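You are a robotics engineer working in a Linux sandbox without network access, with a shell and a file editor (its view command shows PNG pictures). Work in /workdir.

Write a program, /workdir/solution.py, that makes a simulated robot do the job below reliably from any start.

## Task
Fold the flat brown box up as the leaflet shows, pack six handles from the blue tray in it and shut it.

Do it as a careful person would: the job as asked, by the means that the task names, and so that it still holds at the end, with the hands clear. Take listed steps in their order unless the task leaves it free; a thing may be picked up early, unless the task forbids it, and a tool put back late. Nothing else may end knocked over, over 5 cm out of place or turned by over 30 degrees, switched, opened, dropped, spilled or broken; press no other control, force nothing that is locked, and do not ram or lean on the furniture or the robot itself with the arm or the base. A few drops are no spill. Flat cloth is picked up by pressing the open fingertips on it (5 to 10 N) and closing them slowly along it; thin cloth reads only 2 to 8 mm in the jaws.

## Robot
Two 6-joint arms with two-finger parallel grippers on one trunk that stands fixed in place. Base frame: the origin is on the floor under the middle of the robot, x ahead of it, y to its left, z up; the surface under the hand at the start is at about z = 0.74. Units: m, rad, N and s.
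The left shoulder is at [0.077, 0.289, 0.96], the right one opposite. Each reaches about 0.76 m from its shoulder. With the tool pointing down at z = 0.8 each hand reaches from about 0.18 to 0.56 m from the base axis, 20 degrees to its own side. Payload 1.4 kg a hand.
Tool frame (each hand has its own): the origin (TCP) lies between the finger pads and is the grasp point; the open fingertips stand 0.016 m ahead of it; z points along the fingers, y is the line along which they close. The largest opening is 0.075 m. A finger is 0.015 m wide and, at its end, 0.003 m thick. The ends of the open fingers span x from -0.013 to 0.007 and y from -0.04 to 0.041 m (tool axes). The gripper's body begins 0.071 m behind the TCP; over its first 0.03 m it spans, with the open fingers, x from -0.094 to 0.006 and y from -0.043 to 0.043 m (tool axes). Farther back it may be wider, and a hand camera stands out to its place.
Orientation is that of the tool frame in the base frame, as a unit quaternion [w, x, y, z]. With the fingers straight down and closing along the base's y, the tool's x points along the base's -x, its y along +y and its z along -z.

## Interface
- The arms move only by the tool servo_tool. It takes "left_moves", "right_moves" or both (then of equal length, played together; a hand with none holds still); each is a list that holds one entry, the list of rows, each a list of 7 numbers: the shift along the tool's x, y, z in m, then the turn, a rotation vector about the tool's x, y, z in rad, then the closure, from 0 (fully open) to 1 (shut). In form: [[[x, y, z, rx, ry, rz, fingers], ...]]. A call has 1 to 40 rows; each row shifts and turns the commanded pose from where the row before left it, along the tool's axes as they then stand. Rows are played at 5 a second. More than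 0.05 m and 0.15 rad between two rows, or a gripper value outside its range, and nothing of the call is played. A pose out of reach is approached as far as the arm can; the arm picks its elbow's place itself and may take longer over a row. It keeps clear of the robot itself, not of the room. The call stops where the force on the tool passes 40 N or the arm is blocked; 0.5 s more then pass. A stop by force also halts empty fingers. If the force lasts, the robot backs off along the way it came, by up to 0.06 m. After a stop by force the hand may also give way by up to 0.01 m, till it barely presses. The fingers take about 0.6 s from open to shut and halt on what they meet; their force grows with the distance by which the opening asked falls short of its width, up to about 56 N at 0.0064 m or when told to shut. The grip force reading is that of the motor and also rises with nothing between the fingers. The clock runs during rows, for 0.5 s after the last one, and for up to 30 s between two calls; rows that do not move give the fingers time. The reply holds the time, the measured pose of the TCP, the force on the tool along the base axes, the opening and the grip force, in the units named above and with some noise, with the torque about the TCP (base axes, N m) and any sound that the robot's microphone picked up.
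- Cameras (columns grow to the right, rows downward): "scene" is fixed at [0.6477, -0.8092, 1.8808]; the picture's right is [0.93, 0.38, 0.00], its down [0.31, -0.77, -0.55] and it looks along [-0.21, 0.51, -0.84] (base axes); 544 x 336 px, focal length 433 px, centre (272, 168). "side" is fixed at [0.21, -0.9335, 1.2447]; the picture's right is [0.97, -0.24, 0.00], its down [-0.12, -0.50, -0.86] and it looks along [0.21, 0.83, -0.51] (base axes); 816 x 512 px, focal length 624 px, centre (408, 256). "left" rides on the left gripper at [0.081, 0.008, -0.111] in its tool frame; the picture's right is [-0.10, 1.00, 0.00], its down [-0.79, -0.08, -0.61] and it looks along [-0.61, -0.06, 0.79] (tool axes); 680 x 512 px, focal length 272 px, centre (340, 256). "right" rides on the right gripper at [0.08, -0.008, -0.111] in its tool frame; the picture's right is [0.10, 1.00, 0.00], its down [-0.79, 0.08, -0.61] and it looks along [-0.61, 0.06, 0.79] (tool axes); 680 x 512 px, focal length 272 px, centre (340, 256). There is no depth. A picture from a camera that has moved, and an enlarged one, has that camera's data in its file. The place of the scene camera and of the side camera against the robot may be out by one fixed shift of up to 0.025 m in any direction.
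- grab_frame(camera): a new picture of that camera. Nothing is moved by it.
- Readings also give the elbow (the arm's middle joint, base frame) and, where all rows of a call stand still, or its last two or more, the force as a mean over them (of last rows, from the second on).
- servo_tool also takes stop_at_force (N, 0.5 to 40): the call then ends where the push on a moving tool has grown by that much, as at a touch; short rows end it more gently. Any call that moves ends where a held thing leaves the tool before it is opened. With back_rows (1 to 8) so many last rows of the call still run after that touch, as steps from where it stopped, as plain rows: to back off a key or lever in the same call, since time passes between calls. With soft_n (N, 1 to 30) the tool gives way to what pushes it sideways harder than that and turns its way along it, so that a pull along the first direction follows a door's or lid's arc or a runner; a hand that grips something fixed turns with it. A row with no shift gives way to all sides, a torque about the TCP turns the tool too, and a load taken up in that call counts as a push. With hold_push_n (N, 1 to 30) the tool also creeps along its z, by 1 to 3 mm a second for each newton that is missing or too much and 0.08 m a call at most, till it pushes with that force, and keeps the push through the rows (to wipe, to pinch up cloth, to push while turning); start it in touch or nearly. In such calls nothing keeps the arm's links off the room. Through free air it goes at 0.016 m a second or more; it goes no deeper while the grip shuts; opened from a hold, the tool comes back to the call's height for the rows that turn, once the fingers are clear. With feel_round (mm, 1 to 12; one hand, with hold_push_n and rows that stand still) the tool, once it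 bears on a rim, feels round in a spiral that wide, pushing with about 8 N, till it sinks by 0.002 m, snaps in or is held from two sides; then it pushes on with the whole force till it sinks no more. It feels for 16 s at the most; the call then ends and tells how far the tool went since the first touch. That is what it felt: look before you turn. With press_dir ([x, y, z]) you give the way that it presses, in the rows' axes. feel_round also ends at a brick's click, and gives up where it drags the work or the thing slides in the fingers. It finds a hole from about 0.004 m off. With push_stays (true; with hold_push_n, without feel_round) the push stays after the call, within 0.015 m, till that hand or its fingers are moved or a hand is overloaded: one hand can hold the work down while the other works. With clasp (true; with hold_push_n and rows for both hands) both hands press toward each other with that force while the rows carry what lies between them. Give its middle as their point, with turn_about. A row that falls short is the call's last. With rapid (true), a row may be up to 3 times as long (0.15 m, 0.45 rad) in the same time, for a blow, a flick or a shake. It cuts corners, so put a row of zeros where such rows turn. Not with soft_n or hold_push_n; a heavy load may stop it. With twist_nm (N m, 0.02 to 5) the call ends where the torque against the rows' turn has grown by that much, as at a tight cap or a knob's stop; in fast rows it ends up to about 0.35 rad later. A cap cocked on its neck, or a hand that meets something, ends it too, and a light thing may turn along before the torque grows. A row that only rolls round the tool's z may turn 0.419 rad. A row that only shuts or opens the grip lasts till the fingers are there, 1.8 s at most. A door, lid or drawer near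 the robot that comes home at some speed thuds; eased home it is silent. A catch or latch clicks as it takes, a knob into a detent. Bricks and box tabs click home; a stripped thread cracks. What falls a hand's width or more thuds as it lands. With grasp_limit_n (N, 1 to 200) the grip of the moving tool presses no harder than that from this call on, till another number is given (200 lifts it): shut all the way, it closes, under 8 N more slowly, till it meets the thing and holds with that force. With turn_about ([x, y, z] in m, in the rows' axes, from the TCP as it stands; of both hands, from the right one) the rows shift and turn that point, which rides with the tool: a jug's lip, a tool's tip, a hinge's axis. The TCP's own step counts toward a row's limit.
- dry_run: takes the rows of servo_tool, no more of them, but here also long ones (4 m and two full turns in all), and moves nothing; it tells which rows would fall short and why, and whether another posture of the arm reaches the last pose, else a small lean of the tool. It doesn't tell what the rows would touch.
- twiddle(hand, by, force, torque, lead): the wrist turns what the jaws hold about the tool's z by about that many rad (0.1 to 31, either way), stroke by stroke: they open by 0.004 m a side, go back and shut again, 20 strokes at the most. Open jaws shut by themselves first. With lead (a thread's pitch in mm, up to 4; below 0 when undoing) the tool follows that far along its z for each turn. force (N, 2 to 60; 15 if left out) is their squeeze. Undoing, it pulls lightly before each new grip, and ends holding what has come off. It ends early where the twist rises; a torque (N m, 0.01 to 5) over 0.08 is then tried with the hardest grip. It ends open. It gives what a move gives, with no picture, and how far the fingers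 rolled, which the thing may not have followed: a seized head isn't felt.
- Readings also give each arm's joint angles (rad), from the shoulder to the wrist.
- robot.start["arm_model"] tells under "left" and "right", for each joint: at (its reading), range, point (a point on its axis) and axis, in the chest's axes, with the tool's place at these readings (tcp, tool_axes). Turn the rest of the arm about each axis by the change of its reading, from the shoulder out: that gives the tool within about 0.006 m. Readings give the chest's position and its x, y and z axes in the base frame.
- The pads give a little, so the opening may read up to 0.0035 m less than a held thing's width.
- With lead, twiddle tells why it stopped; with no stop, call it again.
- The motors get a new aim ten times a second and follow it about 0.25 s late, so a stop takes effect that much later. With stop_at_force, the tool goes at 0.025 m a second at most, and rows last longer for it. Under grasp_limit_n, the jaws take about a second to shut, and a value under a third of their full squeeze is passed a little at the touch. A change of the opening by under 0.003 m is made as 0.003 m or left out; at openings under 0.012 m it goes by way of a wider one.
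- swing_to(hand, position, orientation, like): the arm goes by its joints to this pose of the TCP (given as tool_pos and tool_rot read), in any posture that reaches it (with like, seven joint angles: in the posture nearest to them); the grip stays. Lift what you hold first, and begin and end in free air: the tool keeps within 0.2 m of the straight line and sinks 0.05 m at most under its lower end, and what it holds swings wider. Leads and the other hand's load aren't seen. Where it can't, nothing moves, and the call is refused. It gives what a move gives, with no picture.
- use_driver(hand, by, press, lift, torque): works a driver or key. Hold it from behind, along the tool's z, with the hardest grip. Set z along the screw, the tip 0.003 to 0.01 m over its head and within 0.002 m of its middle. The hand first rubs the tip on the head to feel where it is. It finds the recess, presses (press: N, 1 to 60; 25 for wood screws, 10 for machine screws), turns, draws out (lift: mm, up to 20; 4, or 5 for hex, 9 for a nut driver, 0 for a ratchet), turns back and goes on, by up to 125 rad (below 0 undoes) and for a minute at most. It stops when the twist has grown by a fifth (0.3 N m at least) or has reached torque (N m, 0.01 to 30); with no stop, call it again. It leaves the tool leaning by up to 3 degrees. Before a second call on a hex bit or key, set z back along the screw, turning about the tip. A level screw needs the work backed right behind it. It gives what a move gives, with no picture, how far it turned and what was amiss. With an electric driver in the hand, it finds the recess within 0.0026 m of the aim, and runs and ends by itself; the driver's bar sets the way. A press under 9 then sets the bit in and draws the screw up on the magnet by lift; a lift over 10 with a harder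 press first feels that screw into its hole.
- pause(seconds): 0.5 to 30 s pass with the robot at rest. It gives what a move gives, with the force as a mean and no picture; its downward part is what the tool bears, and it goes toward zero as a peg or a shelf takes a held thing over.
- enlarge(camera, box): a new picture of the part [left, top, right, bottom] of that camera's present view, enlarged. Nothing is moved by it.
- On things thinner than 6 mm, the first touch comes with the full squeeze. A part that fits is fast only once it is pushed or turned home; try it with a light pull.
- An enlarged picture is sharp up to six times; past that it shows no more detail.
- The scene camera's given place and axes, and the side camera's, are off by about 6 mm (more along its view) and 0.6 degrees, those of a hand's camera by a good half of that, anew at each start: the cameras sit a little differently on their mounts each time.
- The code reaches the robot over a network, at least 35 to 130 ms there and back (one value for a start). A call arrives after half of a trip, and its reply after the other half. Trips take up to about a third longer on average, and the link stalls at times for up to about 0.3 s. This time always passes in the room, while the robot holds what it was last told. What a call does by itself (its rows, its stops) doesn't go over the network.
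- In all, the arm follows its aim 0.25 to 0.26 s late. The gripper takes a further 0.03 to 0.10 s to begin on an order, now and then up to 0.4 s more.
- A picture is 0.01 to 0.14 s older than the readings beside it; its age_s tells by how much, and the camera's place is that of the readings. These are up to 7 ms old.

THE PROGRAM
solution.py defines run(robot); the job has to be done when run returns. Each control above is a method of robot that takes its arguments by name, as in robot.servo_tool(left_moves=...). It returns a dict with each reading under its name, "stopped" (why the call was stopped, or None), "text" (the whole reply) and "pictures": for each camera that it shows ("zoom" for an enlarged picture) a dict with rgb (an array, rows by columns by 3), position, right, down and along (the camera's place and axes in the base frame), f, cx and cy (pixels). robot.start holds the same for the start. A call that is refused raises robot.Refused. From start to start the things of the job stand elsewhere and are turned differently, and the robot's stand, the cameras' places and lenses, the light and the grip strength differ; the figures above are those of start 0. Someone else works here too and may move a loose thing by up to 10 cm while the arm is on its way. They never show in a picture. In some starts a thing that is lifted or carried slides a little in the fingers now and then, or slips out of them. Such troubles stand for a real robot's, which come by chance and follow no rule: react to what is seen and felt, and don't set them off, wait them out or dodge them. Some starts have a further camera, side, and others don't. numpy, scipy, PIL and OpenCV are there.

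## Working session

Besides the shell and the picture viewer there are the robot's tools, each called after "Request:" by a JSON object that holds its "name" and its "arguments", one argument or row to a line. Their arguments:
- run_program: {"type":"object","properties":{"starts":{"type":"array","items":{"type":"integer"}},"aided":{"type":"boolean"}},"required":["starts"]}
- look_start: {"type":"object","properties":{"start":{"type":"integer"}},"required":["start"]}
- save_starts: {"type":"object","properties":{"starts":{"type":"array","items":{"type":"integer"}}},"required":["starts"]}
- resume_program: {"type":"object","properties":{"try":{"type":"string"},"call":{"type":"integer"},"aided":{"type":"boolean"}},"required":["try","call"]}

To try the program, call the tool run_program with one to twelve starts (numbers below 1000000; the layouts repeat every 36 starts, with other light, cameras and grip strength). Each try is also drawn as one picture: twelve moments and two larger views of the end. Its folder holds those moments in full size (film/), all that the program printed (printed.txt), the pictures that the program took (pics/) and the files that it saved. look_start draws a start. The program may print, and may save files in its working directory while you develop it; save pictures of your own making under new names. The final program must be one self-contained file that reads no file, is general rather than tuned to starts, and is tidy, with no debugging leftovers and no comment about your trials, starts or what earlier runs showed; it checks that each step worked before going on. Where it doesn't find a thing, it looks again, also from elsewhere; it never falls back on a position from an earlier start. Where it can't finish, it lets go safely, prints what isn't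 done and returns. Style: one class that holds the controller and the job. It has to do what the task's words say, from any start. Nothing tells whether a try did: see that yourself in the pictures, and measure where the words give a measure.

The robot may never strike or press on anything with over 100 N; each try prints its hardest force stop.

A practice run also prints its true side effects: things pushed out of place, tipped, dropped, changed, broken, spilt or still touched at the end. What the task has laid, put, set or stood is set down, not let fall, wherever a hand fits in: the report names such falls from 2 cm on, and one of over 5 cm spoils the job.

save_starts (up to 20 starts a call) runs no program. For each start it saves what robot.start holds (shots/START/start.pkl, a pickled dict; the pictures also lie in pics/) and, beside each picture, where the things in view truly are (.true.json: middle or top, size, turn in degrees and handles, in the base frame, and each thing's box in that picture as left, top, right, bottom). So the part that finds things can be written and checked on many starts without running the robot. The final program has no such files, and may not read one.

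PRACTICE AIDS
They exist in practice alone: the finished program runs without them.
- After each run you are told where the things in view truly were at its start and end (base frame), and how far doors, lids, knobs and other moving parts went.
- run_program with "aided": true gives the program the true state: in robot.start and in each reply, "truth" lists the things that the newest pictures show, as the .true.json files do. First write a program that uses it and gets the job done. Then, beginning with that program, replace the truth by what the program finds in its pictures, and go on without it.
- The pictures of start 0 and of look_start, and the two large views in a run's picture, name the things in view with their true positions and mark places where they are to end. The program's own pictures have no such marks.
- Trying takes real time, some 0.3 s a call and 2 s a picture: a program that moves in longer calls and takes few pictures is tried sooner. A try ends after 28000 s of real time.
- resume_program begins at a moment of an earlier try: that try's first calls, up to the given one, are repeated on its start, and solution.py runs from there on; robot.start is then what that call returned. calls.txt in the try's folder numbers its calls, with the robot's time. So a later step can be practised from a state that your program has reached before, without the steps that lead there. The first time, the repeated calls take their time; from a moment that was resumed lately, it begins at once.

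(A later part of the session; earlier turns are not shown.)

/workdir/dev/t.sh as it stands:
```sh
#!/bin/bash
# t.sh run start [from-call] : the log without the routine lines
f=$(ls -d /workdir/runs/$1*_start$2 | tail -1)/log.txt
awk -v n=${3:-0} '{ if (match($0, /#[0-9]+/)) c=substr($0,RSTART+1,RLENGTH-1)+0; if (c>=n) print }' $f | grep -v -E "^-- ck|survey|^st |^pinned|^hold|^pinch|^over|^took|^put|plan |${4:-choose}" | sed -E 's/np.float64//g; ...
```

View /workdir/runs/089_start2/film.png

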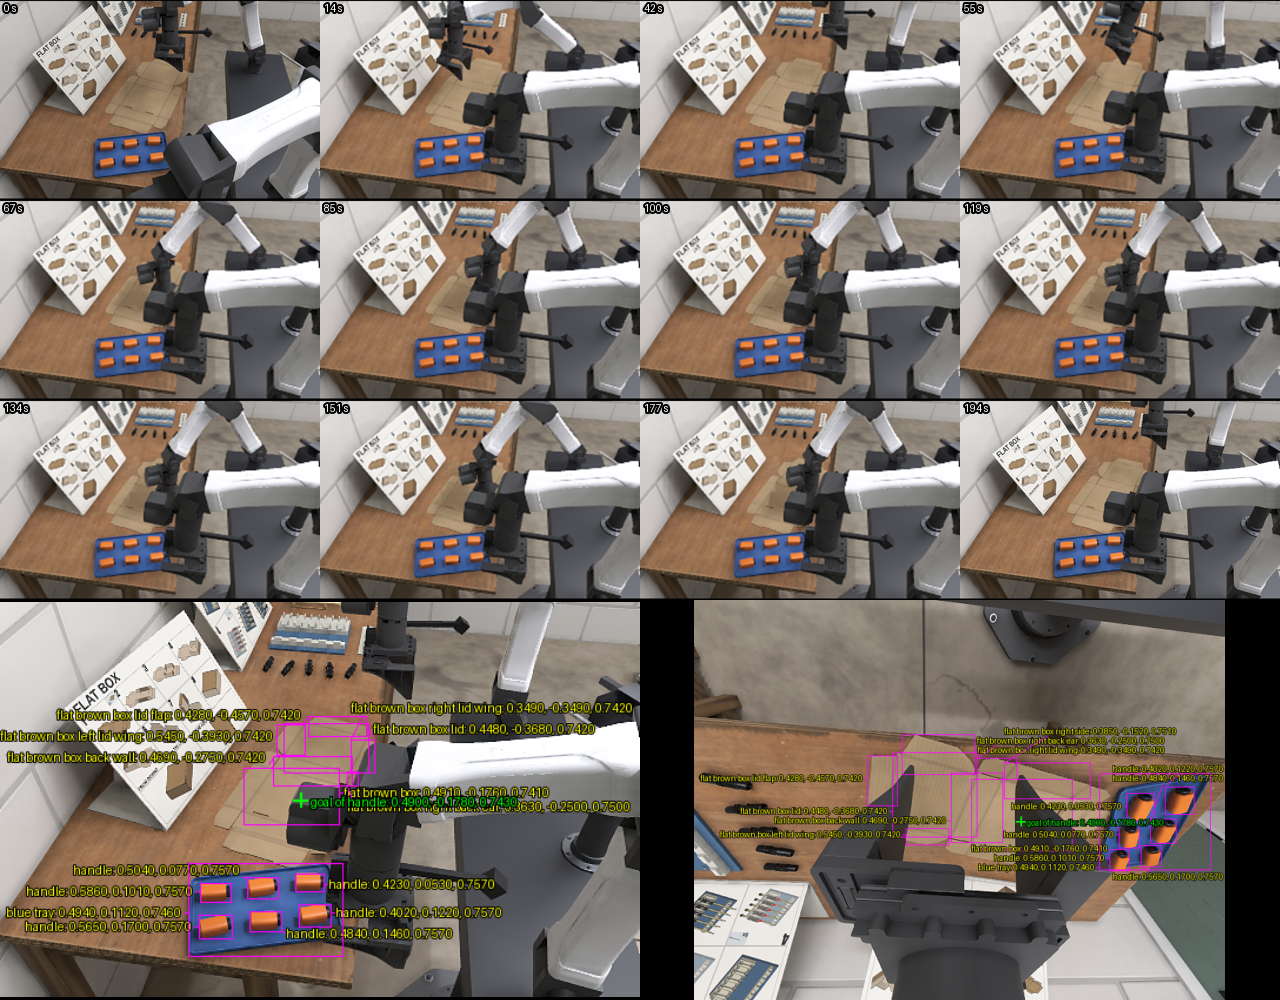

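```bash
cd /workdir; cat src/b_vis.py
```

```text
# ---------------------------------------------------------------- the blank

CARD = 0.0028


def blank_panels():
    """The panels of the blank: parent, a point of the crease, the way out from it, outline (mm)."""
    both = lambda half: half + [(-u, v) for u, v in half[::-1]]
    table = {
        'base': (None, (0, 0), 0, both([(86.5, -76.5), (86.5, 76.5)])),
        'front': ('base', (0, 76.5), 90, both([(88, 76.5), (88, 124.7)])),
        'rim': ('front', (0, 124.7), 90, both([(83.3, 124.7), (83, 131.5)])),
        'inner': ('rim', (0, 131.5), 90, both([(83, 131.5), (80.3, 176.5)])),
        'back': ('base', (0, -76.5), -90, both([(86.5, -124.7), (86.5, -76.5)])),
        'lid': ('back', (0, -124.7), -90, both([(82, -267), (82, -124.7)])),
        'flap': ('lid', (0, -267), -90, both([(64.7, -305), (77, -267)])),
    }
    for name, k in (('far', 1), ('near', -1)):
        flip = lambda points: [(k * u, v) for u, v in points][::k]
        table[name + ' side'] = ('base', (k * 86.5, 0), 90 - 90 * k,
                                 flip([(86.5, -73.1), (134.4, -73.1), (134.4, 73.1), (86.5, 73.1)]))
        table[name + ' front ear'] = (name + ' side', (k * 110, 73.1), 90,
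                                      flip([(89.5, 73.1), (132, 73.1), (132, 113), (122, 132), (89.5, 132)]))
        table[name + ' back ear'] = (name + ' side', (k * 110, -73.1), -90,
                                     flip([(89.5, -127), (122, -127), (132, -107), (132, -73.1), (89.5, -73.1)]))
        table[name + ' wing'] = ('lid', (k * 82, -200), 90 - 90 * k,
                                 flip([(82, -258), (121.3, -243), (121.3, -173), (113, -156), (105, -143),
                                       (95, -133), (82, -127.5)]))
    panels = {}
    for name, (parent, point, way, outline) in table.items():
        corners = np.c_[A(outline) / 1000, np.full(len(outline), CARD / 2)]
        panels[name] = dict(parent=parent, point=A([point[0] / 1000, point[1] / 1000, CARD / 2]), way=rad(way),
                            axis=cross(rot(UP * rad(way))[:, 0], UP), corners=corners,
                            chain=(panels[parent]['chain'] + [name]) if parent else [])
    return panels


PANELS = blank_panels()
NAMES = list(PANELS)
HINGES = NAMES[1:]
# How far each kind of panel may be folded, and the step in which it is searched.
SWINGS = dict(side=(0, 112, 2), ear=(-12, 115, 3), wing=(-12, 115, 3), flap=(-24, 115, 3), front=(0, 98, 2), rim=(0, 100, 3),
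              inner=(-5, 112, 3), back=(0, 100, 2), lid=(-10, 135, 1.5))


def edge_samples(step=0.005):
    """Points along every panel's outline and along the slots: place, direction, panel, kind."""
    rows = []
    for k, (name, panel) in enumerate(PANELS.items()):
        creases = [p for n, p in PANELS.items() if p['parent'] and name in (n, p['parent'])]
        lines = [(a, b, None) for a, b in zip(panel['corners'], np.roll(panel['corners'], -1, 0))]
        if name == 'base':
            lines += [(A([u, 0.0698, CARD]), A([u + 0.034, 0.0698, CARD]), SLOT) for u in (-0.064, 0.030)]
        for a, b, kind in lines:
            length = norm(b - a)
            folded = any(max(norm(cross(q - p['point'], p['axis'])) for q in (a, b)) < 0.001
                         for p in creases)
            count = int(length / step)
            for t in (np.arange(count) + 0.5) / max(count, 1):
                point = a + (b - a) * t
                if name == 'inner' and point[1] > 0.176 and 0.03 < abs(point[0]) < 0.064:
                    point = point + [0, 0.0025, 0]
                rows.append([*point, *(b - a) / length, k, kind or (CREASE if folded else CUT)])
    rows = A(rows)
    return rows[:, :3], rows[:, 3:6], rows[:, 6].astype(int), rows[:, 7].astype(int)


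CREASE, CUT, SLOT = range(3)
EDGE_POINT, EDGE_WAY, EDGE_PANEL, EDGE_KIND = edge_samples()


def face_samples(name, step=0.014):
    """Points spread over a panel's face."""
    corners = PANELS[name]['corners'][:, :2]
    grid = itertools.product(*[np.arange(low + step / 2, high, step) for low, high in zip(corners.min(0), corners.max(0))])
    return A([(u, v, CARD / 2) for u, v in grid if cv2.pointPolygonTest(np.float32(corners), (u, v), False) > 0]).reshape(-1, 3)


PANEL_POINTS = {name: np.vstack([EDGE_POINT[EDGE_PANEL == k], face_samples(name)]) for k, name in enumerate(NAMES)}


def carried_by(hinge):
    return [k for k, name in enumerate(NAMES) if hinge in PANELS[name]['chain']]


def panel_poses(B, angles):
    """For each panel, the map from the flat blank to where it is now."""
    poses = {'base': B}
    for name in HINGES:
        panel = PANELS[name]
        poses[name] = poses[panel['parent']] @ turn_about(panel['point'], panel['axis'] * rad(angles[name]))
    return poses


def behind(lengths, angles, short, roll):
    """Where a leaning fingertip backs a row of panels, this far short of their end (mm, in the first crease's frame)."""
    way = lambda angle: A([np.cos(rad(angle)), np.sin(rad(angle))])
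    totals = np.cumsum(angles)
    end = [0, 1.4] + way(totals) @ lengths
    return end - short * way(max(totals[-1], 100 + roll)) + 1.4 * way(totals[-1] - 90)


CORNERS = A([np.pad(panel['corners'], ((0, 7 - len(panel['corners'])), (0, 0)), 'edge') for panel in PANELS.values()])
INWARD = cross(UP, np.roll(CORNERS, -1, 1) - CORNERS)


def card_hits(poses, eye, points):
    """For each panel, how far along the ray from eye to each point it is met (1 is at the point)."""
    origin, rays = (eye - poses[:, None, :3, 3]) @ poses[:, :3, :3], (points - eye) @ poses[:, :3, :3]
    t = (CARD / 2 - origin[..., 2]) / (rays[..., 2] + 1e-12)
    inside = INWARD @ (origin + rays * t[..., None]).transpose(0, 2, 1) >= np.sum(CORNERS * INWARD, 2, keepdims=True)
    return np.where(inside.all(1) & (t > 0), t, np.inf)


# ---------------------------------------------------------------- the pictures

def colours(picture):
    """Adds the colour planes that the searches use."""
    rgb = cv2.GaussianBlur(picture['rgb'].astype(np.float32), (0, 0), 0.8)
    red, green, blue = rgb[..., 0], rgb[..., 1], rgb[..., 2]
    orange = (red - blue > 0.64 * red + 2) & (green < 0.63 * red)
    brown = (red - blue > 0.2 * red + 3) & (green > blue) & ~orange
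    hue = (green - (red + blue) / 2) / np.maximum(red - blue, 8) - np.maximum(red - 150, 0) / 1600
    return dict(picture, hue=hue, light=np.log(rgb.mean(2) + 6), brown=brown,
                orange=orange, blue=blue - red > 0.3 * blue + 5, warmth=(red - blue) / (red + 1))


def wood_colour(view):
    """The table's hue, warmth and light in a picture that shows a good deal of it; card is yellower and paler."""
    hue = cv2.GaussianBlur(view['hue'], (0, 0), 2)
    lit = cv2.erode(np.uint8(view['brown'] & (view['warmth'] > 0.36)), np.ones((11, 11))) > 0
    counts, steps = np.histogram(hue[lit], 50, (-0.25, 0.25))
    first = np.argmax(counts > min(1500, counts.max() / 4))
    wood = lit & (abs(hue - steps[first + counts[first:first + 5].argmax()] - 0.005) < 0.025)
    return [float(np.median(view[plane][wood])) for plane in ('hue', 'warmth', 'light')]


def prepare(view, wood, mount, gap):
    """Adds how much each pixel looks like card (1) or like what lies behind it (-1), and what may hide the card."""
    black = (view['warmth'] < wood[1] - 0.2) & (view['light'] < wood[2] - 0.35) & ~view['blue']
    lit = np.clip((view['light'] - wood[2] + 1.5) / 0.6, 0, 1)
    hidden = cv2.morphologyEx(np.uint8(black & (lit > 0.1)), cv2.MORPH_OPEN, np.ones((5, 5)))
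    for k in (1, -1):
        cv2.fillConvexPoly(hidden, cv2.convexHull(np.int32(pixels(view, mount, (FINGER + [0, gap / 2, 0]) * [1, k, 1]))), 1)
    other = cv2.dilate(hidden | (view['orange'] & (lit > 0.8)), np.ones((5, 5)))
    card = lit * np.clip(np.minimum((view['hue'] - wood[0]) / 0.04 - 1, (view['warmth'] - wood[1] + 0.2) / 0.05), -1.2, 1.2)
    shrunk = lambda plane: cv2.resize(plane, None, fx=0.25, fy=0.25, interpolation=cv2.INTER_AREA)
    grip = np.clip((view['warmth'] - wood[1] - 0.07) / 0.07, -1, 1) * np.where(view['orange'], lit, lit ** 3)
    return dict(view, card=card, other=other, handle=np.where(hidden > 0, 0, grip), coarse=np.clip(1.5 * shrunk(card), -1, 1) * shrunk(1 - other))


def pixels(view, C, points):
    local = (A(points) - C[:3, 3]) @ C[:3, :3]
    return local[..., :2] / np.maximum(local[..., 2:], 1e-3) * view['f'] + [view['cx'], view['cy']]


def sample(plane, uv, outside=None):
    """A plane's values at pixel places; beyond its border, the nearest ones or a given value."""
    border = dict(borderMode=cv2.BORDER_REPLICATE) if outside is None else dict(borderValue=outside)
    if not uv.size:
        return np.zeros(uv.shape[:-1])
    places = np.float32(np.clip(uv, -1e4, 1e4) - 0.5).reshape(-1, uv.shape[-2], 2)
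    return cv2.remap(plane.view(np.uint8) if plane.dtype == bool else plane, places, None, cv2.INTER_LINEAR, **border).reshape(uv.shape[:-1])


def silhouette(view, C, B, angles):
    """Which pixels of the coarse picture the box covers."""
    poses = inv(C) @ A(list(panel_poses(B, angles).values()))
    local = CORNERS @ poses[:, :3, :3].transpose(0, 2, 1) + poses[:, None, :3, 3]
    mask = np.zeros(view['coarse'].shape, np.uint8)
    for corners in local[local[..., 2].max(1) > 0.02]:
        if corners[:, 2].min() < 0.02:
            corners = np.linspace(corners, np.roll(corners, -1, 0), 12, axis=1).reshape(-1, 3)
            corners = corners[corners[:, 2] > 0.02]
        uv = corners[:, :2] / corners[:, 2:] * view['f'] + [view['cx'], view['cy']]
        cv2.fillConvexPoly(mask, np.int32(uv * 2 - 4), 1, shift=3)
    return mask > 0


def visible_edges(view, C, B, angles, only=None):
    """The card's edges that this camera should see: outlines against the table, and cut edges before card."""
    poses = A(list(panel_poses(B, angles).values()))
    index = np.arange(len(EDGE_KIND)) if only is None else np.flatnonzero(np.isin(EDGE_PANEL, only))
    T = poses[EDGE_PANEL[index]]
    point = np.einsum('nij,nj->ni', T[:, :3, :3], EDGE_POINT[index]) + T[:, :3, 3]
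    way, normal = np.einsum('nij,nj->ni', T[:, :3, :3], EDGE_WAY[index]), T[:, :3, 2]
    eye = C[:3, 3]
    ray = point - eye
    across = cross(way, ray)
    across /= norm(across, axis=1, keepdims=True)
    across *= np.sign(np.sum(across * cross(way, normal), 1) + 1e-12)[:, None]
    rim = point + normal * (CARD / 2 * np.sign(np.sum(normal * across, 1)))[:, None]
    distance = norm(ray, axis=1)
    hidden = card_hits(poses, eye, point)
    hidden[EDGE_PANEL[index], np.arange(len(index))] = np.inf
    seen = (hidden.min(0) > 1 - 0.004 / distance) & (ray @ C[:3, 2] > 0.04)
    beyond = np.minimum(*[card_hits(poses, eye, rim + across * gap).min(0) for gap in (0.0012, 0.004)])
    kind = EDGE_KIND[index]
    outline = np.isinf(beyond) & (kind != SLOT)
    before_card = (kind == SLOT) | (np.isfinite(beyond) & ((beyond - 1) * distance > np.where(kind == CUT, 0.008, 0.02)))
    point = np.where((outline | (kind == CREASE))[:, None], rim, point)
    uv = pixels(view, C, point)
    along = pixels(view, C, point + way * 1e-4) - uv
    along /= norm(along, axis=1, keepdims=True) + 1e-12
    out = np.c_[-along[:, 1], along[:, 0]]
    out *= np.sign(np.sum(out * (pixels(view, C, point + across * 1e-4) - uv), 1))[:, None]
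    keep = seen & (outline | before_card) & (sample(view['other'], uv, 1) == 0)
    found = dict(point=point, uv=uv, along=along, out=out, outline=outline, panel=EDGE_PANEL[index])
    crowd = np.maximum(1 - cdist(uv[keep], uv[keep]) / 7, 0).sum(1)
    return dict({key: value[keep] for key, value in found.items()}, worth=1 / crowd), poses


def edge_response(view, edges, reach):
    """How much like the expected edge the picture looks across each one; 1 is a clear edge."""
    offsets = np.arange(-reach - 4, reach + 4.01, 0.5)
    if not len(edges['uv']):
        return offsets[8:-8], np.zeros((0, len(offsets) - 16))
    line = edges['uv'][:, None] + offsets[None, :, None] * edges['out'][:, None]
    band = line[None] + A([-2.0, 0, 2.0])[:, None, None, None] * edges['along'][None, :, None]
    card, light = sample(view['card'], band).mean(0), sample(view['light'], band).mean(0)
    run = lambda plane, kernel: cv2.filter2D(plane, -1, A([kernel], np.float32), borderType=cv2.BORDER_REPLICATE)
    step = run(card, np.r_[np.ones(4), 0, -np.ones(4)] / 4)
    dark = np.minimum(run(light, np.r_[np.ones(4) / 4, np.zeros(2), -np.ones(5) / 5, np.zeros(6)]),
                      run(light, np.r_[np.zeros(6), -np.ones(5) / 5, np.zeros(2), np.ones(4) / 4])) / 0.10
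    shade = abs(run(light, np.r_[np.ones(4), 0, -np.ones(4)] / 4)) / 0.25
    response = np.where(edges['outline'][:, None], np.maximum(step, np.minimum(shade, 0.55)), np.maximum(dark, np.minimum(shade, 0.9)))
    response[sample(view['other'], line, 1) > 0] = 0
    return offsets[8:-8], response[:, 8:-8]


def edge_score(view, C, B, angles, only, reach):
    """Edges found where a state of the box puts them count for it, missing ones against."""
    edges, _ = visible_edges(view, C, B, angles, only)
    offsets, response = edge_response(view, edges, reach)
    best = (np.clip(response, 0, 1) * (1 - 0.3 * (offsets / reach) ** 2)).max(1)
    return float(np.sum((best - 0.45) * edges['worth']))


def area_score(view, C, B, angles):
    """Card seen where a state of the box puts it counts for it, and all else that is seen there against."""
    return 0.05 * float(view['coarse'][silhouette(view, C, B, angles)].sum())


def scan_hinges(shots, B, angles, hinges):
    """Turns each hinge through its range and keeps the angle that the pictures (view and camera) speak for most."""
    for name in hinges:
        now, swing = angles[name], np.arange(*SWINGS[name.split()[-1]])
        tries = [angles] + [dict(angles, **{name: angle}) for angle in swing]
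        if name == 'back':
            coarse = [dict(angles, back=back, lid=lid) for back in range(0, 95, 10) for lid in range(0, 135, 10)]
            tries += [dict(angles, back=angle, lid=angles['lid'] + now - angle) for angle in swing]
            tries += sorted(coarse, key=lambda tried: -sum(area_score(*shot, B, tried) for shot in shots))[:5]
        angles = max(tries, key=lambda tried: sum(area_score(*shot, B, tried) + edge_score(*shot, B, tried, carried_by(name), 3)
                                                  for shot in shots) - min(abs(tried[name] - now) / 5, 4))
    return angles


def scan_places(shots, card, about):
    """The few places on the table at which these points of card fall on most card in the pictures."""
    places = A(list(itertools.product(np.arange(0.26, 0.66, 0.012), np.arange(-0.48, 0.12, 0.012), [0])), float)
    rated = []
    for turn in about + rad(np.arange(-42, 43, 6)):
        points = places[:, None] + move(place_pose([0, 0, turn]), card[::len(card) // 160 + 1])
        scores = sum(sample(view['coarse'], pixels(view, C, points) / 4, 0).sum(1) for view, C in shots)
        rated += [(scores[k], places[k] + [0, 0, turn]) for k in np.argsort(-scores)[:30]]
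    best = []
    for _, place in sorted(rated, key=lambda entry: -entry[0]):
        if len(best) < 3 and all(norm((place - other) * [1, 1, 0.12]) > 0.028 for other in best):
            best.append(place)
    return best


def fit_box(views, cameras, state, cover, angles, free, reaches):
    """Fits the state and the hinges (free gives their spreads in degrees) to the pictures.

    The state ends with the box's place; cameras gives the cameras' poses for a state.
    """
    count = len(state)
    prior = np.r_[state, rad([angles[name] for name in HINGES])]
    known = np.diag(np.r_[np.zeros(count), rad([free[name] for name in HINGES]) ** -2.0])
    known[:count, :count] = inv(cover)
    x, start = prior.copy(), cameras(state)
    swings = A([[difference(*pair) / 1e-5 for pair in zip(cameras(state + step), start)] for step in np.eye(count)[:-3] * 1e-5])
    for reach in reaches:
        rows = [edge_rows(view, C, swings[:, k], place_pose(x[count - 3:count]), angles, reach)
                for k, (view, C) in enumerate(zip(views, cameras(x[:count])))]
        J, miss, strength, worth, outline = (np.concatenate(part) for part in zip(*rows))
        trust = (strength > 0.5) * worth * np.where(outline, 1, 0.3) / max(1.5, reach / 2) ** 2
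        change = np.zeros(len(x))
        for _ in range(5):
            weight = trust / (1 + ((miss - J @ change) / max(0.8, reach / 4)) ** 2)
            information = J.T @ (J * weight[:, None]) + known
            change = np.linalg.solve(information, J.T @ (weight * miss) + known @ (prior - x))
        x += change
        angles = dict(zip(HINGES, deg(x[count:])))
    good = float(worth @ ((strength > 0.5) & (abs(miss - J @ change) < 1.5)))
    return dict(state=x[:count], cover=inv(information)[:count, :count], angles=angles, good=good, share=good / (worth.sum() + 1))


def edge_rows(view, C, swings, B, angles, reach):
    """For each edge in view: how it moves with the state and the hinges, its miss, its clearness, its worth and its kind."""
    edges, poses = visible_edges(view, C, B, angles)
    P = edges['point']
    pull = np.stack([np.sum((pixels(view, C, P + e) - edges['uv']) * edges['out'], 1) / 1e-5 for e in np.eye(3) * 1e-5], 1)
    motions = [-swing[:3] - cross(swing[3:], P - C[:3, 3]) for swing in swings]
    motions += [A([1.0, 0, 0]), A([0, 1.0, 0]), cross(UP, P - B[:3, 3])]
    for name, T in zip(HINGES, poses[1:]):
        moved = np.isin(edges['panel'], carried_by(name))
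        motions.append(cross(T[:3, :3] @ PANELS[name]['axis'], P - move(T, PANELS[name]['point'])) * moved[:, None])
    J = np.stack([np.sum(pull * motion, 1) for motion in motions], 1)
    return J, *edge_misses(view, edges, reach), edges['worth'], edges['outline']


def edge_misses(view, edges, reach):
    """How far across itself each edge lies from the likeliest edge in the picture, and how clear that one is."""
    offsets, response = edge_response(view, edges, reach)
    rows, last = np.arange(len(response)), len(offsets) - 2
    j = np.clip((np.minimum(response, 1.0) + 0.1 * response - 0.2 * abs(offsets) / reach).argmax(1), 1, last)
    for _ in range(3):
        j = np.clip(j + (response[rows, j + 1] > response[rows, j]) - (response[rows, j - 1] > response[rows, j]), 1, last)
    a, b, c = response[rows, j - 1], response[rows, j], response[rows, j + 1]
    return offsets[j] + np.clip(0.25 * (a - c) / np.minimum(a - 2 * b + c, -1e-6), -0.5, 0.5), b


HANDLE_HEIGHT = TABLE + 0.017
HANDLE = A([(x, y * k, z) for along, girth in ((17, 14), (21, 9)) for y in (along,) for k in (1, -1)
            for x, z in girth * A([(np.cos(a), np.sin(a)) for a in rad(np.arange(22.5, 360, 45))]) * 1.1])[:, [1, 0, 2]] / 1000


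def find_handles(view, C):
    """The handles in a picture, as x, y, z and heading; each is fitted to the largest orange patch that is left."""
    def covered(handle):
        outline = cv2.convexHull(np.int32(pixels(view, C, move(pose(handle[:3], rot(UP * handle[3])), HANDLE)) * 8 - 4))
        return cv2.fillConvexPoly(np.zeros((2 * half, 2 * half), np.uint8), outline - 8 * A([u - half, v - half], np.int32), 1, shift=3) > 0

    def climb(handle):
        score = lambda tried: window[covered(tried)].sum()
        for size in (8, 4, 4, 2, 2, 1, 1, 0.5):
            for way in (mm(1, 0, 0, 0), mm(0, 1, 0, 0), A([0, 0, 0, 0.05])):
                handle = max((handle + k * size * way for k in (0, 1, -1)), key=score)
        return score(handle), handle

    half, found = 110, []
    left = cv2.copyMakeBorder(np.float32(view['handle']), *[half] * 4, cv2.BORDER_CONSTANT, value=0)
    for _ in range(14):
        depth = cv2.distanceTransform(cv2.morphologyEx(np.uint8(left > 0.5), cv2.MORPH_CLOSE, np.ones((3, 3))), cv2.DIST_L2, 3)
        v, u = A(np.unravel_index(depth.argmax(), depth.shape)) - half
        if depth.max() < 4:
            break
        window, ray = left[v:v + 2 * half, u:u + 2 * half], C[:3, :3] @ [u - view['cx'], v - view['cy'], view['f']]
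        centre = C[:3, 3] + ray * (HANDLE_HEIGHT - C[2, 3]) / min(ray[2], -1)
        score, handle = max((climb(np.r_[centre, heading]) for heading in rad([-60, -15, 30, 75])), key=lambda tried: tried[0])
        inside = covered(handle)
        if score > 0.4 * inside.sum() > 80:
            found.append(handle)
        window[cv2.dilate(np.uint8(inside), np.ones((3, 3))) > 0] = 0
        cv2.circle(window, (half, half), int(depth.max()), 0, -1)
    return found


FINGER = A([[6.3, 23.3, -60], [6.3, 23.4, -50], [6.3, 15.6, -31], [6.3, 7.5, -12], [6.3, 2.6, 15.3], [6.3, 0, 15.3],
            [-5.7, 0, 15.3], [-23.4, 0, -8], [-42.9, 0, -38]]) / 1000


def fit_mount(view, mount, gap):
    """Corrects the camera's place on the hand by the outline of the open fingers."""
    points, ways = [], []
    for k in (1, -1):
        corners = (FINGER + [0, gap / 2, 0]) * [1, k, 1]
        for a, b, count in zip(corners, corners[1:], (1, 5, 5, 8, 2, 4, 6, 6)):
            points += [a + (b - a) * t for t in (np.arange(count) + 0.5) / count]
            ways += [unit(b - a) * k] * count
    points, ways = A(points), A(ways)
    light = cv2.GaussianBlur(view['rgb'].max(2).astype(np.float32), (0, 0), 0.6)
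    shifted = lambda x: pose(mount[:3, 3] + x[:3], mount[:3, :3] @ rot(x[3:]))
    spread, x = np.r_[[0.003] * 3, [0.0045] * 3], np.zeros(6)
    for reach in (20, 14, 10, 6, 4, 3, 3):
        uv = pixels(view, shifted(x), points)
        along = pixels(view, shifted(x), points + ways * 1e-4) - uv
        out = np.c_[-along[:, 1], along[:, 0]] / norm(along, axis=1, keepdims=True)
        offsets = np.arange(-reach, reach + 0.01, 0.25)
        across = lambda shift: sample(light, uv[:, None] + (offsets + shift)[None, :, None] * out[:, None])
        response = across(1) - across(-1)
        miss, clear = offsets[response.argmax(1)], response.max(1) > 12
        J = np.stack([np.sum((pixels(view, shifted(x + e), points) - uv) * out, 1) / 1e-5 for e in np.eye(6) * 1e-5], 1)
        change = np.zeros(6)
        for _ in range(5):
            weight = clear / 0.36 / (1 + ((miss - J @ change) / max(0.4, reach / 6)) ** 2)
            change = np.linalg.solve(J.T @ (J * weight[:, None]) + np.diag(spread ** -2.0), J.T @ (weight * miss) - x / spread ** 2)
        x += change
    return shifted(x)


def camera_pose(picture):
    return pose(picture['position'], np.c_[picture['right'], picture['down'], picture['along']])
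```

```bash
cd /workdir/dev; cat sv.py es.py; ls ../runs/089_start2/see*; python3 sv.py 089_start2 25 32
```

```text
from ds import *
def loads(p,G):
    d=pickle.load(open(p,'rb')); d['path']=p
    s=G['BoxPacker'].__new__(G['BoxPacker']); s.mount=d['mount']; s.wood=d['wood']; s.state=d['state'].copy(); s.cover=d['cover'].copy(); s.angles=dict(d['angles']); s.local={h:np.zeros(6) for h in ('left','right')}; d['s']=s
    d['v']=[dict(G['prepare'](G['colours'](dict(v,rgb=cv2.imdecode(v['png'],1))),d['wood'][v['hand']],d['mount'][v['hand']],v['gap'])) for v in d['views']]
    d['true']={n: d['things'].get('B '+k,{}).get('now',0.) for k,n in TN.items()}; d['isfresh']={n: 'B '+k in d['fresh'] for k,n in TN.items()}
    b=d['things']['B']; d['place']=np.array([b['centre'][0],b['centre'][1],np.radians(b['yaw']%360-180)])
    return d
if __name__=='__main__':
    G=lib(); T=[]
    for a in sys.argv[2:]:
        d=loads('/workdir/runs/%s/see_%04d.pkl'%(sys.argv[1],int(a)),G); r=d['result']
        for v,C in zip(d['v'],d['s'].cameras(d['v'],np.r_[np.zeros(6*len(d['v'])+21-len(r['state'])),r['state']])): T.append(overlay(G,v,C,G['place_pose'](r['state'][-3:]),r['angles']))
    mont(T,2,680 if len(T)<=2 else 520)
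from sv import *
import time
G=lib(); T=[]
for a in sys.argv[1:]:
    run,n=a.split('@'); d=loads('/workdir/runs/%s/see_%04d.pkl'%(run,int(n)),G); s=d['s']; t=time.time()
    I=s.interpret
    def spy(*a):
        f=I(*a); print('  ',np.round((f['state'][-3:]-d['place'])*[1000,1000,57.3],1),'score %.0f share %.2f good %.0f'%(f['score'],f['share'],f['good']),{k:(round(f['angles'][k]),d['true'][k]) for k in d['hinges']}); return f
    s.interpret=spy; f=s.search(d['v'],d['hinges']); print(a,'%.1f s'%(time.time()-t))
    for v,C in f['shots']: T+= [overlay(G,v,C,G['place_pose'](f['state'][-3:]),f['angles']), np.uint8(np.clip(128+100*v['card'],0,255))]
mont(T,4,400)
../runs/089_start2/see_0003.pkl
../runs/089_start2/see_0005.pkl
../runs/089_start2/see_0007.pkl
../runs/089_start2/see_0009.pkl
../runs/089_start2/see_0012.pkl
../runs/089_start2/see_0014.pkl
../runs/089_start2/see_0026.pkl
../runs/089_start2/see_0032.pkl
../runs/089_start2/see_0034.pkl
../runs/089_start2/see_0041.pkl
../runs/089_start2/see_0043.pkl
../runs/089_start2/see_0050.pkl
../runs/089_start2/see_0052.pkl
../runs/089_start2/see_0059.pkl
../runs/089_start2/see_0061.pkl
../runs/089_start2/see_0068.pkl
../runs/089_start2/see_0070.pkl
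../runs/089_start2/see_0077.pkl
../runs/089_start2/see_0079.pkl
../runs/089_start2/see_0087.pkl
../runs/089_start2/see_0089.pkl
../runs/089_start2/see_0097.pkl
../runs/089_start2/see_0099.pkl
../runs/089_start2/see_0107.pklTraceback (most recent call last):
  File "/workdir/dev/sv.py", line 12, in <module>
    d=loads('/workdir/runs/%s/see_%04d.pkl'%(sys.argv[1],int(a)),G); r=d['result']
  File "/workdir/dev/sv.py", line 3, in loads
    d=pickle.load(open(p,'rb')); d['path']=p
                  ~~~~^^^^^^^^
FileNotFoundError: [Errno 2] No such file or directory: '/workdir/runs/089_start2/see_0025.pkl'
```

```bash
cd /workdir/dev; cat ds.py; python3 sv.py 089_start2 26 32
```

```text
import sys, os, glob, pickle, numpy as np, cv2
os.environ['OMP_NUM_THREADS']='1'
def lib(*more):
    src=''.join(open('/workdir/src/'+f).read() for f in ('a_geo.py','b_vis.py','c_ctl.py','d_job.py')+more)
    g={'__name__':'sol'}; exec(compile(src,'sol','exec'),g); return g
TN = {'front wall':'front','wall top':'rim','inner wall':'inner','back wall':'back','lid':'lid','lid flap':'flap','left side':'far side','right side':'near side','left front ear':'far front ear','right front ear':'near front ear','left back ear':'far back ear','right back ear':'near back ear','left lid wing':'far wing','right lid wing':'near wing'}
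def load(p, G):
    d=pickle.load(open(p,'rb')); d['path']=p
    d['pic']=dict(d['picture'], rgb=cv2.imdecode(d['png'],1))
    d['true']={n: d['things'].get('B '+k,{}).get('now',0.) for k,n in TN.items()}
    d['isfresh']={n: 'B '+k in d['fresh'] for k,n in TN.items()}
    b=d['things']['B']; d['place']=np.array([b['centre'][0],b['centre'][1],np.radians(b['yaw']%360-180)])
    s=G['BoxPacker'].__new__(G['BoxPacker']); s.reading=d['reading']; s.mount=d['mount']; s.state=d['state'].copy(); s.cover=d['cover'].copy(); s.angles=dict(d['angles'])
    s.local={h:np.zeros(6) for h in ('left','right')}; d['s']=s
    return d
def files(pat='08[3-9]*'): return sorted(glob.glob('/workdir/runs/%s/look_*.pkl'%pat))
def mont(tiles, cols, w=480, out='/tmp/m.png'):
    ts=[cv2.resize(t if t.ndim==3 else cv2.cvtColor(t,cv2.COLOR_GRAY2RGB),(w,int(w*t.shape[0]/t.shape[1])),interpolation=cv2.INTER_AREA) for t in tiles]
    while len(ts)%cols: ts.append(np.zeros_like(ts[0]))
    cv2.imwrite(out,np.vstack([np.hstack(ts[i:i+cols]) for i in range(0,len(ts),cols)])[...,::-1])
_wood={}
def view_of(d,G):
    run=os.path.dirname(d['path']); key=(run,d['hand'])
    if key not in _wood:
        for p in sorted(glob.glob(run+'/look_*.pkl')):
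            e=load(p,G)
            if e['hand']==d['hand']: _wood[key]=G['wood_colour'](G['colours'](e['pic'])); break
    return dict(G['prepare'](G['colours'](d['pic']),_wood[key],d['mount'][d['hand']],d['s'].gap(d['hand'])/1000),hand=d['hand'],tool=d['s'].measured(d['hand']))
def overlay(G,view,C,B,angles,im=None,col=(0,255,0)):
    im=view['rgb'].copy() if im is None else im
    e,_=G['visible_edges'](view,C,B,angles)
    for uv,o in zip(e['uv'],e['outline']): cv2.circle(im,tuple(np.int32(uv)),2,col if o else (0,255,255),-1)
    return im
```

View /tmp/m.png

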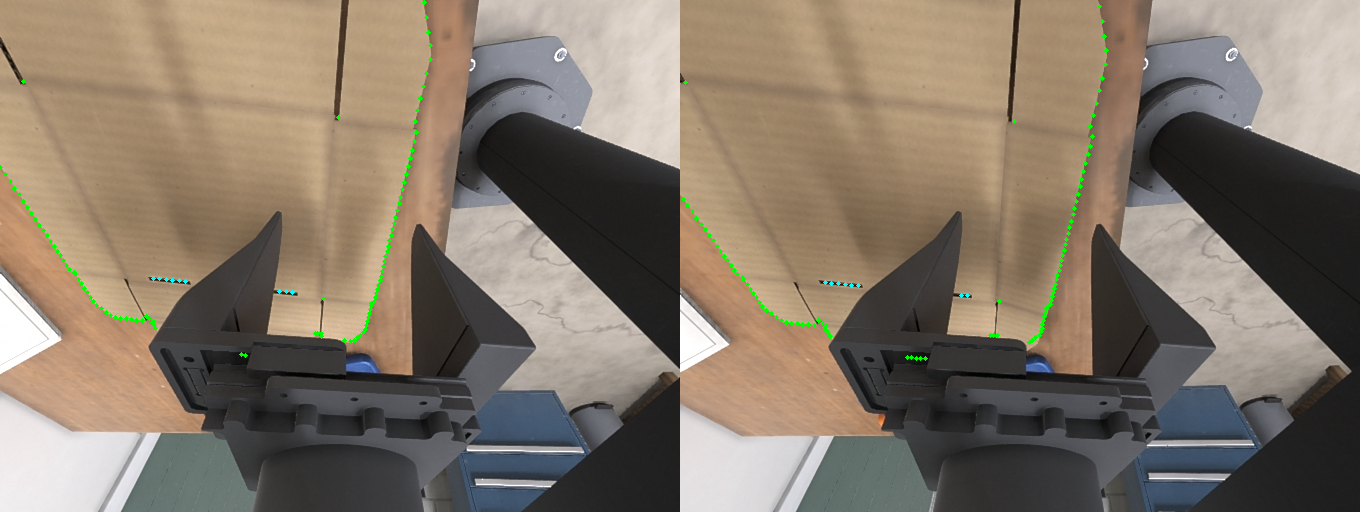

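```bash
cd /workdir; W=190 bash dev/t.sh 089 4 0 "follow" | tail -75
```

```text
   seen #81 r sh 0.90 good 89 moved -5 -2 1 err -4 -3 -0.4 |
off     r #81 carried [ 385. -192.    5.] box 389 -189 5 t0 
   choose right (0, 1, 0) room 0.39 free 47
off     r #89 nipped box 388 -189 5 t0 fs=11
   choose right (0, 1, (20.0)) room 0.53 free 16 apart 18 share 1.00
   choose left (((-40.0), 45), (-15, 20), 90) room 0.55 free 4 apart 18 share 1.00
off     r #114 far side box 387 -189 5 t0 fs=82
   choose right (((108.5, 111), 1, 0), 0, 157) room 0.16 free -3 apart 28 share 1.00
   choose left ((-55, 160), (0, 33), 225) room 0.55 free 11 apart 28 share 1.00
off     r #133 far front ear box 389 -191 6 t0 ffe=86
   choose right (((108.5, -111), 1, 12), 0, 157) room 0.40 free 2 apart 57 share 1.00
   choose left ((0, 160), (0, 12), 180) room 0.67 free 38 apart 57 share 1.00
off     r #153 far back ear box 389 -191 6 t0 fbe=91
   choose right (((-108.5, -111), -1, 0), 0, 157) room 0.64 free 3 apart 45 share 1.00
   choose left ((0, 160), (0, 12), 135) room 0.56 free 30 apart 45 share 1.00
off     r #171 near back ear box 389 -190 6 t0 nbe=92
   choose right (((-108.5, 111), -1, -12), 0, 157) room 0.49 free 1 apart 30 share 1.00
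   choose left ((55, 160), (0, 23), 135) room 0.52 free 48 apart 30 share 1.00
off     r #191 near front ear box 389 -190 6 t0 nfe=92
   choose left (10, 1, 0) room 0.84 free 26 apart 35 share 1.00
   choose right ('near side', 0, -1, 0) room 0.34 free 16 apart 35 share 1.00
   seen #225 l sh 0.76 good 119 moved -0 -1 0 err 0 1 -0.2 ns 89(82) | front 43
off     l #225 box 389 -191 6 t0 front=42
   arrange  [ 389. -190.    6.] [ 410. -110.  -26.]
   choose right ('near side', 0, 1, 0) room 0.73 free 16
off     r #249 carried [ 407. -111.  -26.] box 410 -113 -26 t0 
   choose left (10, 1, -12) room 0.44 free 51 apart 27 share 1.00
   choose right ('far side', -22, -1, 20) room 0.70 free 10 apart 27 share 1.00
rim     l #295 0 
rim     l #301 0 
rim     l #307 0 
off     l #311 box 393 -118 -27 t0 front=53 rim=54 inner=60 lid=-2 fs=85 ns=85 nfe=87
   choose left (10, 1, -12) room 0.45 free 48 apart 29 share 1.00
   choose right ('near side', 22, 1, -20) room 0.70 free 8 apart 29 share 1.00
rim     l #359 0 
rim     l #365 0 
rim     l #373 0 
   seen #377 l sh 0.45 good 100 moved -16 14 -3 err -18 12 -1.3 front 32(52) fs 89(82) | front 32 rim 78 inner 35
   lost  the box is not seen as expected
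   seen #386 l sh 0.75 good 214 moved 3 3 -1 err 3 0 -0.5 | front 48 rim 7 inner 97
   arrange  [ 370. -172.  -29.] [ 410. -110.  -26.]
   choose right ('far side', 0, -1, 0) room 0.28 free 2
   seen #408 r sh 0.70 good 125 moved 1 -3 -1 err 2 -1 -0.6 fs 90(82) |
off     r #408 carried [ 411. -113.  -27.] box 409 -112 -26 t0 front=48 rim=12 inner=86 lid=-0 fs=82 ns=82 nfe=89 nbe=90
   choose left (10, 1, -12) room 0.40 free 48 apart 15 share 1.00
   choose right ('near side', 0, 1, -20) room 0.84 free 1 apart 15 share 1.00
   NOTE 422 stopped in row 3 (left hand): the held thing left the tool
   NOTE 427 right hand  (row 2: the arm would meet the other arm; short by 0.01 m and 0.035 rad)
   lost  out of reach
   seen #439 l sh 0.72 good 214 moved 30 18 8 err 2 -3 0.1 | front 48 rim 4 inner 96
   arrange  [441. -95. -18.] [ 410. -110.  -26.]
   choose right ('near side', 0, 1, -8) room 0.82 free 10
off     r #463 carried [ 409. -108.  -26.] box 411 -110 -26 t0 front=52 rim=5 inner=88 fbe=90
   choose left (10, 1, -12) room 0.46 free 49 apart 20 share 1.00
   choose right ('far side', -22, -1, 20) room 0.79 free 6 apart 20 share 1.00
   NOTE 479 stopped in row 3 (left hand): the held thing left the tool
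rim     l #503 0 
rim     l #510 0 
rim     l #517 0 
   seen #521 l sh 0.29 good 55 moved -5 -1 -4 err -22 2 -4.0 front 53(67) | front 53 rim 87 inner 100
   lost  the box is not seen as expected
   seen #529 l sh 0.82 good 269 moved -36 34 0 err 3 1 -0.5 | front 52 rim 3 inner 91
   arrange  [ 358. -114.  -26.] [ 410. -110.  -26.]
   choose right ('near side', 0, 1, 0) room 0.81 free 1
off     r #553 carried [ 408. -108.  -26.] box 409 -110 -26 t0 
   choose left (10, 1, -12) room 0.47 free 51 apart 15 share 1.00
   choose right ('far side', 0, -1, 20) room 0.62 free 1 apart 15 share 1.00
rim     l #592 0 
rim     l #600 0 
rim     l #607 0 
   seen #611 l sh 0.39 good 79 moved -2 3 -4 err -11 13 -3.2 front 63(56) fs 92(83) ffe 85(122) nfe 91(122) | front 63 rim 84 inner 102
   lost  the box is not seen as expected
   seen #619 l sh 0.81 good 256 moved -21 18 0 err 3 1 -0.4 | front 48 rim 4 inner 95
END box 362 -140 -25 t0 front=49 rim=8 ns=80 nfe=92
UNFINISHED the front wall is not locked
```

```bash
cd /workdir; grep -n -E "plan |took|inside|lost|UNFIN|END|NOTE" runs/089_start6/log.txt | sed 's/np.float64//g' | cut -c1-200 | tail -32
```

```text
212:   plan  [0.673 0.162 0.757 0.053] (37, -2) ((0.09018564794399142), 'left', ((0.05280244880340243), -12, 35), 35)
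214:   inside  [ 39. -43.   0.] [37. 34.  0.]
215:   plan  [0.503 0.15  0.757 0.013] (37, -2) (0.342714452340233, 'left', ((0.013200612200850607), 0, 35), 35)
216:took    l #763 [-23 265 15|-36 288 15] F -1 0 0 gap 26.2 g 23 
219:   inside  [ 38. -43.   1.] [35. -2.  2.] [37. 35.  1.]
220:   plan  [ 0.506  0.073  0.757 -0.276] (-37, -40) (0.43999999999999995, 'left', ((-0.27640122440170123), 0, 24), 24)
221:took    l #784 [8 192 11|1 217 11] F -3 -0 1 gap 26.2 g 22 
224:   inside  [-34. -40.   3.] [ 38. -43.   0.] [32. -2.  5.] [36. 35.  2.]
225:   plan  [0.675 0.162 0.757 0.053] (-37, 36) ((0.08840332497808645), 'left', ((0.05280244880340243), -12, 35), 35)
227:   inside  [-34. -40.   2.] [ 39. -43.   2.] [34. -2.  2.] [37. 35.  2.]
228:   plan  [0.675 0.162 0.757 0.124] (-37, 36) ((0.05849570204237842), 'left', ((0.1235987755982988), -12, 35), 35)
230:   inside  [-34. -40.   3.] [ 38. -43.   1.] [35. -2.  2.] [37. 35.  1.]
231:   plan  [0.675 0.161 0.757 0.113] (-37, 36) ((0.02895227108011844), 'left', ((0.11320061220085062), -12, 35), 35)
233:   inside  [-34. -40.   3.] [ 38. -43.   1.] [32. -2.  0.] [36. 35.  0.]
234:   plan  [0.674 0.162 0.757 0.053] (-37, 36) ((0.11499914230501829), 'left', ((0.05280244880340243), -12, 35), 35)
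236:   inside  [-34. -40.   3.] [ 39. -43.   2.] [35. -2.  2.] [38. 34.  0.]
237:   plan  [0.675 0.16  0.757 0.074] (-37, 36) ((0.07604874563998343), 'left', ((0.07359877559829879), -12, 35), 35)
239:   inside  [-34. -40.   2.] [ 38. -44.   1.] [35. -2.  1.] [38. 34.  1.]
240:   plan  [0.675 0.162 0.757 0.088] (-37, 36) ((0.04780198383439482), 'left', ((0.08820061220085061), -12, 35), 35)
242:   inside  [-33. -41.   2.] [ 39. -43.   1.] [35. -2.  2.] [37. 34.  0.]
243:   plan  [0.677 0.162 0.757 0.053] (-37, 36) (0.03759570368694143, 'left', ((0.05280244880340243), 0, 43), 31)
244:took    l #852 [120 345 14|106 367 14] F 1 0 -0 gap 25.4 g 21 
247:   inside  [-34. -40.   2.] [-29.  31.  -1.] [ 39. -44.   1.] [35. -2.  2.] [36. 34.  1.]
248:   plan  [ 0.682  0.087  0.757 -0.176] (-37, -2) ((-0.1327234725577372), 'left', ((-0.17640122440170122), 0, 43), 31)
250:   inside  [-34. -40.   3.] [-30.  31.   1.] [ 38. -43.  -0.] [35. -2.  2.] [38. 34.  2.]
251:   plan  [ 0.681  0.088  0.757 -0.076] (-37, -2) ((-0.15136568596133937), 'left', ((-0.07640122440170122), 0, 43), 31)
253:   inside  [-33. -40.   2.] [-29.  31.   0.] [ 39. -44.   1.] [35. -3.  2.] [38. 34.  0.]
254:   plan  [ 0.678  0.088  0.757 -0.147] (-37, -2) ((-0.11012220393035121), 'left', ((-0.14719755119659758), 0, 43), 31)
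256:   inside  [-33. -41.   1.] [-29.  31.   0.] [ 39. -44.   1.] [36. -2.  4.] [38. 34.  0.]
257:   plan  [ 0.679  0.087  0.757 -0.176] (-37, -2) ((-0.11600915881639284), 'left', ((-0.17640122440170122), 0, 43), 31)
259:END box 411 -116 -25 t0 
260:UNFINISHED not all six handles are in the box
```

```bash
cd /workdir; sed -n '/carried \[ 407/,/#311/p' runs/089_start4/log.txt | sed 's/np.float64//g' | cut -c1-170; ls runs/089_start4/pics | sed -n 30,60p | tr '\n' ' '; ls runs/089_start6/pics | tail -12 | tr '\n' ' '; for s in 0 1 6 8 9 10 12 13; do echo "== $s"; grep -B6 -A1 -m1 -E "click" runs/089_start$s/log.txt | cut -c1-120 | grep -v choose; done
```

```text
off     r #249 carried [ 407. -111.  -26.] [-68 1 70|-99 1 70] F 0 -1 -0 gap 30.1 g 0 box 410 -113 -26 t0 
   choose left (10, 1, -12) room 0.44 free 51 apart 27 share 1.00
   choose right ('far side', -22, -1, 20) room 0.70 free 10 apart 27 share 1.00
hold    r #253 [90 -22 24|88 -22 24] F -1 -0 0 gap 2.2 g 53 
st      l #271 [-12 44 41|-12 79 26] F -1 1 6 gap 38.8 g 1 
-- ck 276 real 871
st      l #280 [-11 50 15|-11 76 15] F -6 2 4 gap 25.8 g 2 
st      l #282 0 [-7 65 17|-7 74 17] F -4 3 3 gap 9.2 g 53 
st      l #284 0 [-7 69 15|-7 77 15] F -2 -0 3 gap 8.4 g 53 
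st      l #286 0 [-8 69 13|-8 77 13] F 1 0 3 gap 8.6 g 33 
rim     l #295 0 [-29 82 17|-29 90 15] F -0 -0 8 gap 8.5 g 53 
rim     l #301 0 [-32 81 17|-32 89 15] F -1 -1 9 gap 8.5 g 53 
rim     l #307 0 [-32 83 17|-32 92 15] F -1 0 7 gap 8.5 g 52 
off     l #311 [-0 52 79|-1 82 79] F 3 -1 1 gap 30.5 g 0 box 393 -118 -27 t0 front=53 rim=54 inner=60 lid=-2 fs=85 ns=85 nfe=87
033_right.png 042_right.json 042_right.png 046_left.json 046_left.png 052_right.json 052_right.png 058_right.json 058_right.png 076_right.json 076_right.png 079_right.json 079_right.png 081_right.json 081_right.png 083_right.json 083_right.png 086_left.json 086_left.png 090_right.json 090_right.png 101_right.json 101_right.png 104_right.json 104_right.png 111_right.json 111_right.png 115_left.json 115_left.png 120_right.json 120_right.png 944_left.json 944_left.png 946_left.json 946_left.png 949_right.json 949_right.png 952_left.json 952_left.png 954_left.json 954_left.png 959_zoom.json 959_zoom.png == 0
st      l #502 [-19 49 23|-19 86 9] F -1 0 0 gap 38.9 g 0 
-- ck 507 real 1550
st      l #511 [-13 51 7|-13 77 7] F -3 1 0 gap 25.9 g 0 
st      l #513 0 [-13 71 3|-13 79 3] F -1 0 0 gap 8.4 g 55 
st      l #515 0 [-13 70 3|-13 79 3] F -0 0 0 gap 8.4 g 56 
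st      l #517 0 [-13 69 4|-13 78 4] F -0 1 1 gap 8.4 g 56 
   NOTE 524 heard: click, click
rim     l #525 2 [-11 73 48] F 1 -1 17  
== 1
st      l #300 [-11 40 41|-11 76 25] F -2 1 6 gap 39.2 g 1 
-- ck 305 real 1009
st      l #309 [-15 52 13|-15 76 12] F 0 0 2 gap 24.4 g 10 
st      l #311 0 [-9 68 14|-9 76 14] F -1 1 3 gap 8.4 g 40 
st      l #313 0 [-9 68 9|-9 77 9] F -2 0 1 gap 8.8 g 20 
st      l #315 0 [-9 69 9|-9 77 9] F -2 1 1 gap 8.4 g 50 
   NOTE 321 heard: click, click
rim     l #322 2 [-12 73 47] F -1 -1 17  
== 6
st      l #373 [-12 41 42|-12 77 27] F -1 0 7 gap 39.4 g 1 
-- ck 378 real 1138
st      l #382 [-10 50 15|-10 74 14] F -1 -0 4 gap 24.5 g 3 
st      l #384 0 [-7 67 16|-7 75 16] F 0 0 4 gap 8.5 g 52 
st      l #386 0 [-7 68 11|-7 77 11] F 2 -1 0 gap 8.3 g 52 
st      l #388 0 [-9 68 8|-9 77 8] F 0 0 0 gap 8.5 g 52 
   NOTE 396 heard: click, click
rim     l #397 2 [-12 73 49] F 1 0 16  
== 8
st      l #460 [-21 50 24|-22 86 10] F 4 -1 -1 gap 38.8 g 0 
-- ck 465 real 1360
st      l #469 [-9 51 15|-9 76 14] F -4 2 0 gap 25.3 g 0 
st      l #471 0 [-9 69 14|-9 78 14] F -1 -0 1 gap 8.3 g 50 
st      l #473 0 [-9 69 13|-9 77 13] F -1 1 1 gap 8.3 g 60 
st      l #475 0 [-11 70 10|-11 78 10] F -0 1 0 gap 8.3 g 60 
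   NOTE 482 heard: click, click
rim     l #483 2 [-11 73 47] F 2 -1 16  
== 9
st      l #285 [-11 44 45|-11 80 30] F -2 2 8 gap 38.8 g 0 
-- ck 290 real 979
st      l #294 [-14 52 17|-14 77 16] F -2 1 5 gap 24.8 g 2 
st      l #296 0 [-9 65 18|-9 74 18] F 2 -1 4 gap 8.8 g 44 
st      l #298 0 [-13 68 7|-13 77 7] F -0 0 1 gap 8.4 g 55 
st      l #300 0 [-13 69 5|-13 77 5] F 1 -1 1 gap 8.4 g 55 
   NOTE 307 heard: click, click
rim     l #308 2 [-11 72 48] F 1 -1 14  
== 10
st      l #308 [-11 43 42|-11 79 27] F 1 1 8 gap 39.1 g 0 
-- ck 313 real 913
st      l #317 [-11 51 12|-11 76 12] F -3 2 3 gap 25.5 g 2 
st      l #319 0 [-7 66 14|-7 75 14] F -4 2 3 gap 8.6 g 48 
st      l #321 0 [-12 69 4|-12 78 4] F -1 1 0 gap 8.4 g 52 
st      l #323 0 [-12 69 5|-12 78 5] F -2 1 2 gap 8.6 g 51 
   NOTE 329 heard: click, click
rim     l #330 2 [-41 90 1] F -5 1 7  
== 12
st      l #426 [-21 51 21|-21 87 7] F -1 1 -1 gap 38.8 g 0 
-- ck 431 real 1235
st      l #435 [-12 51 9|-12 76 8] F -1 1 -1 gap 25.8 g 0 
st      l #437 0 [-14 70 5|-14 79 5] F 2 -0 -0 gap 8.5 g 50 
st      l #439 0 [-14 70 5|-14 78 5] F 1 -1 -1 gap 8.5 g 50 
st      l #441 0 [-14 70 5|-14 78 5] F -3 -0 1 gap 8.5 g 50 
   NOTE 447 heard: click, click
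rim     l #448 2 [-12 74 48] F -3 0 16  
== 13
st      l #343 [-12 44 49|-12 80 32] F -6 5 13 gap 39.1 g 1 
-- ck 348 real 1046
   NOTE 352 stopped in row 2 (left hand): the held thing left the tool; the commanded pose is now the measured one
st      l #352 [-13 51 8|-13 77 8] F 0 -1 -1 gap 25.4 g 11 
st      l #354 0 [-16 70 5|-16 79 5] F -1 0 0 gap 8.4 g 56 
st      l #356 0 [-15 70 6|-15 78 6] F -2 0 -0 gap 8.4 g 56 
   NOTE 358 heard: click, click
st      l #358 2 [-15 69 5|-15 78 5] F -2 1 -0 gap 8.4 g 56 
```

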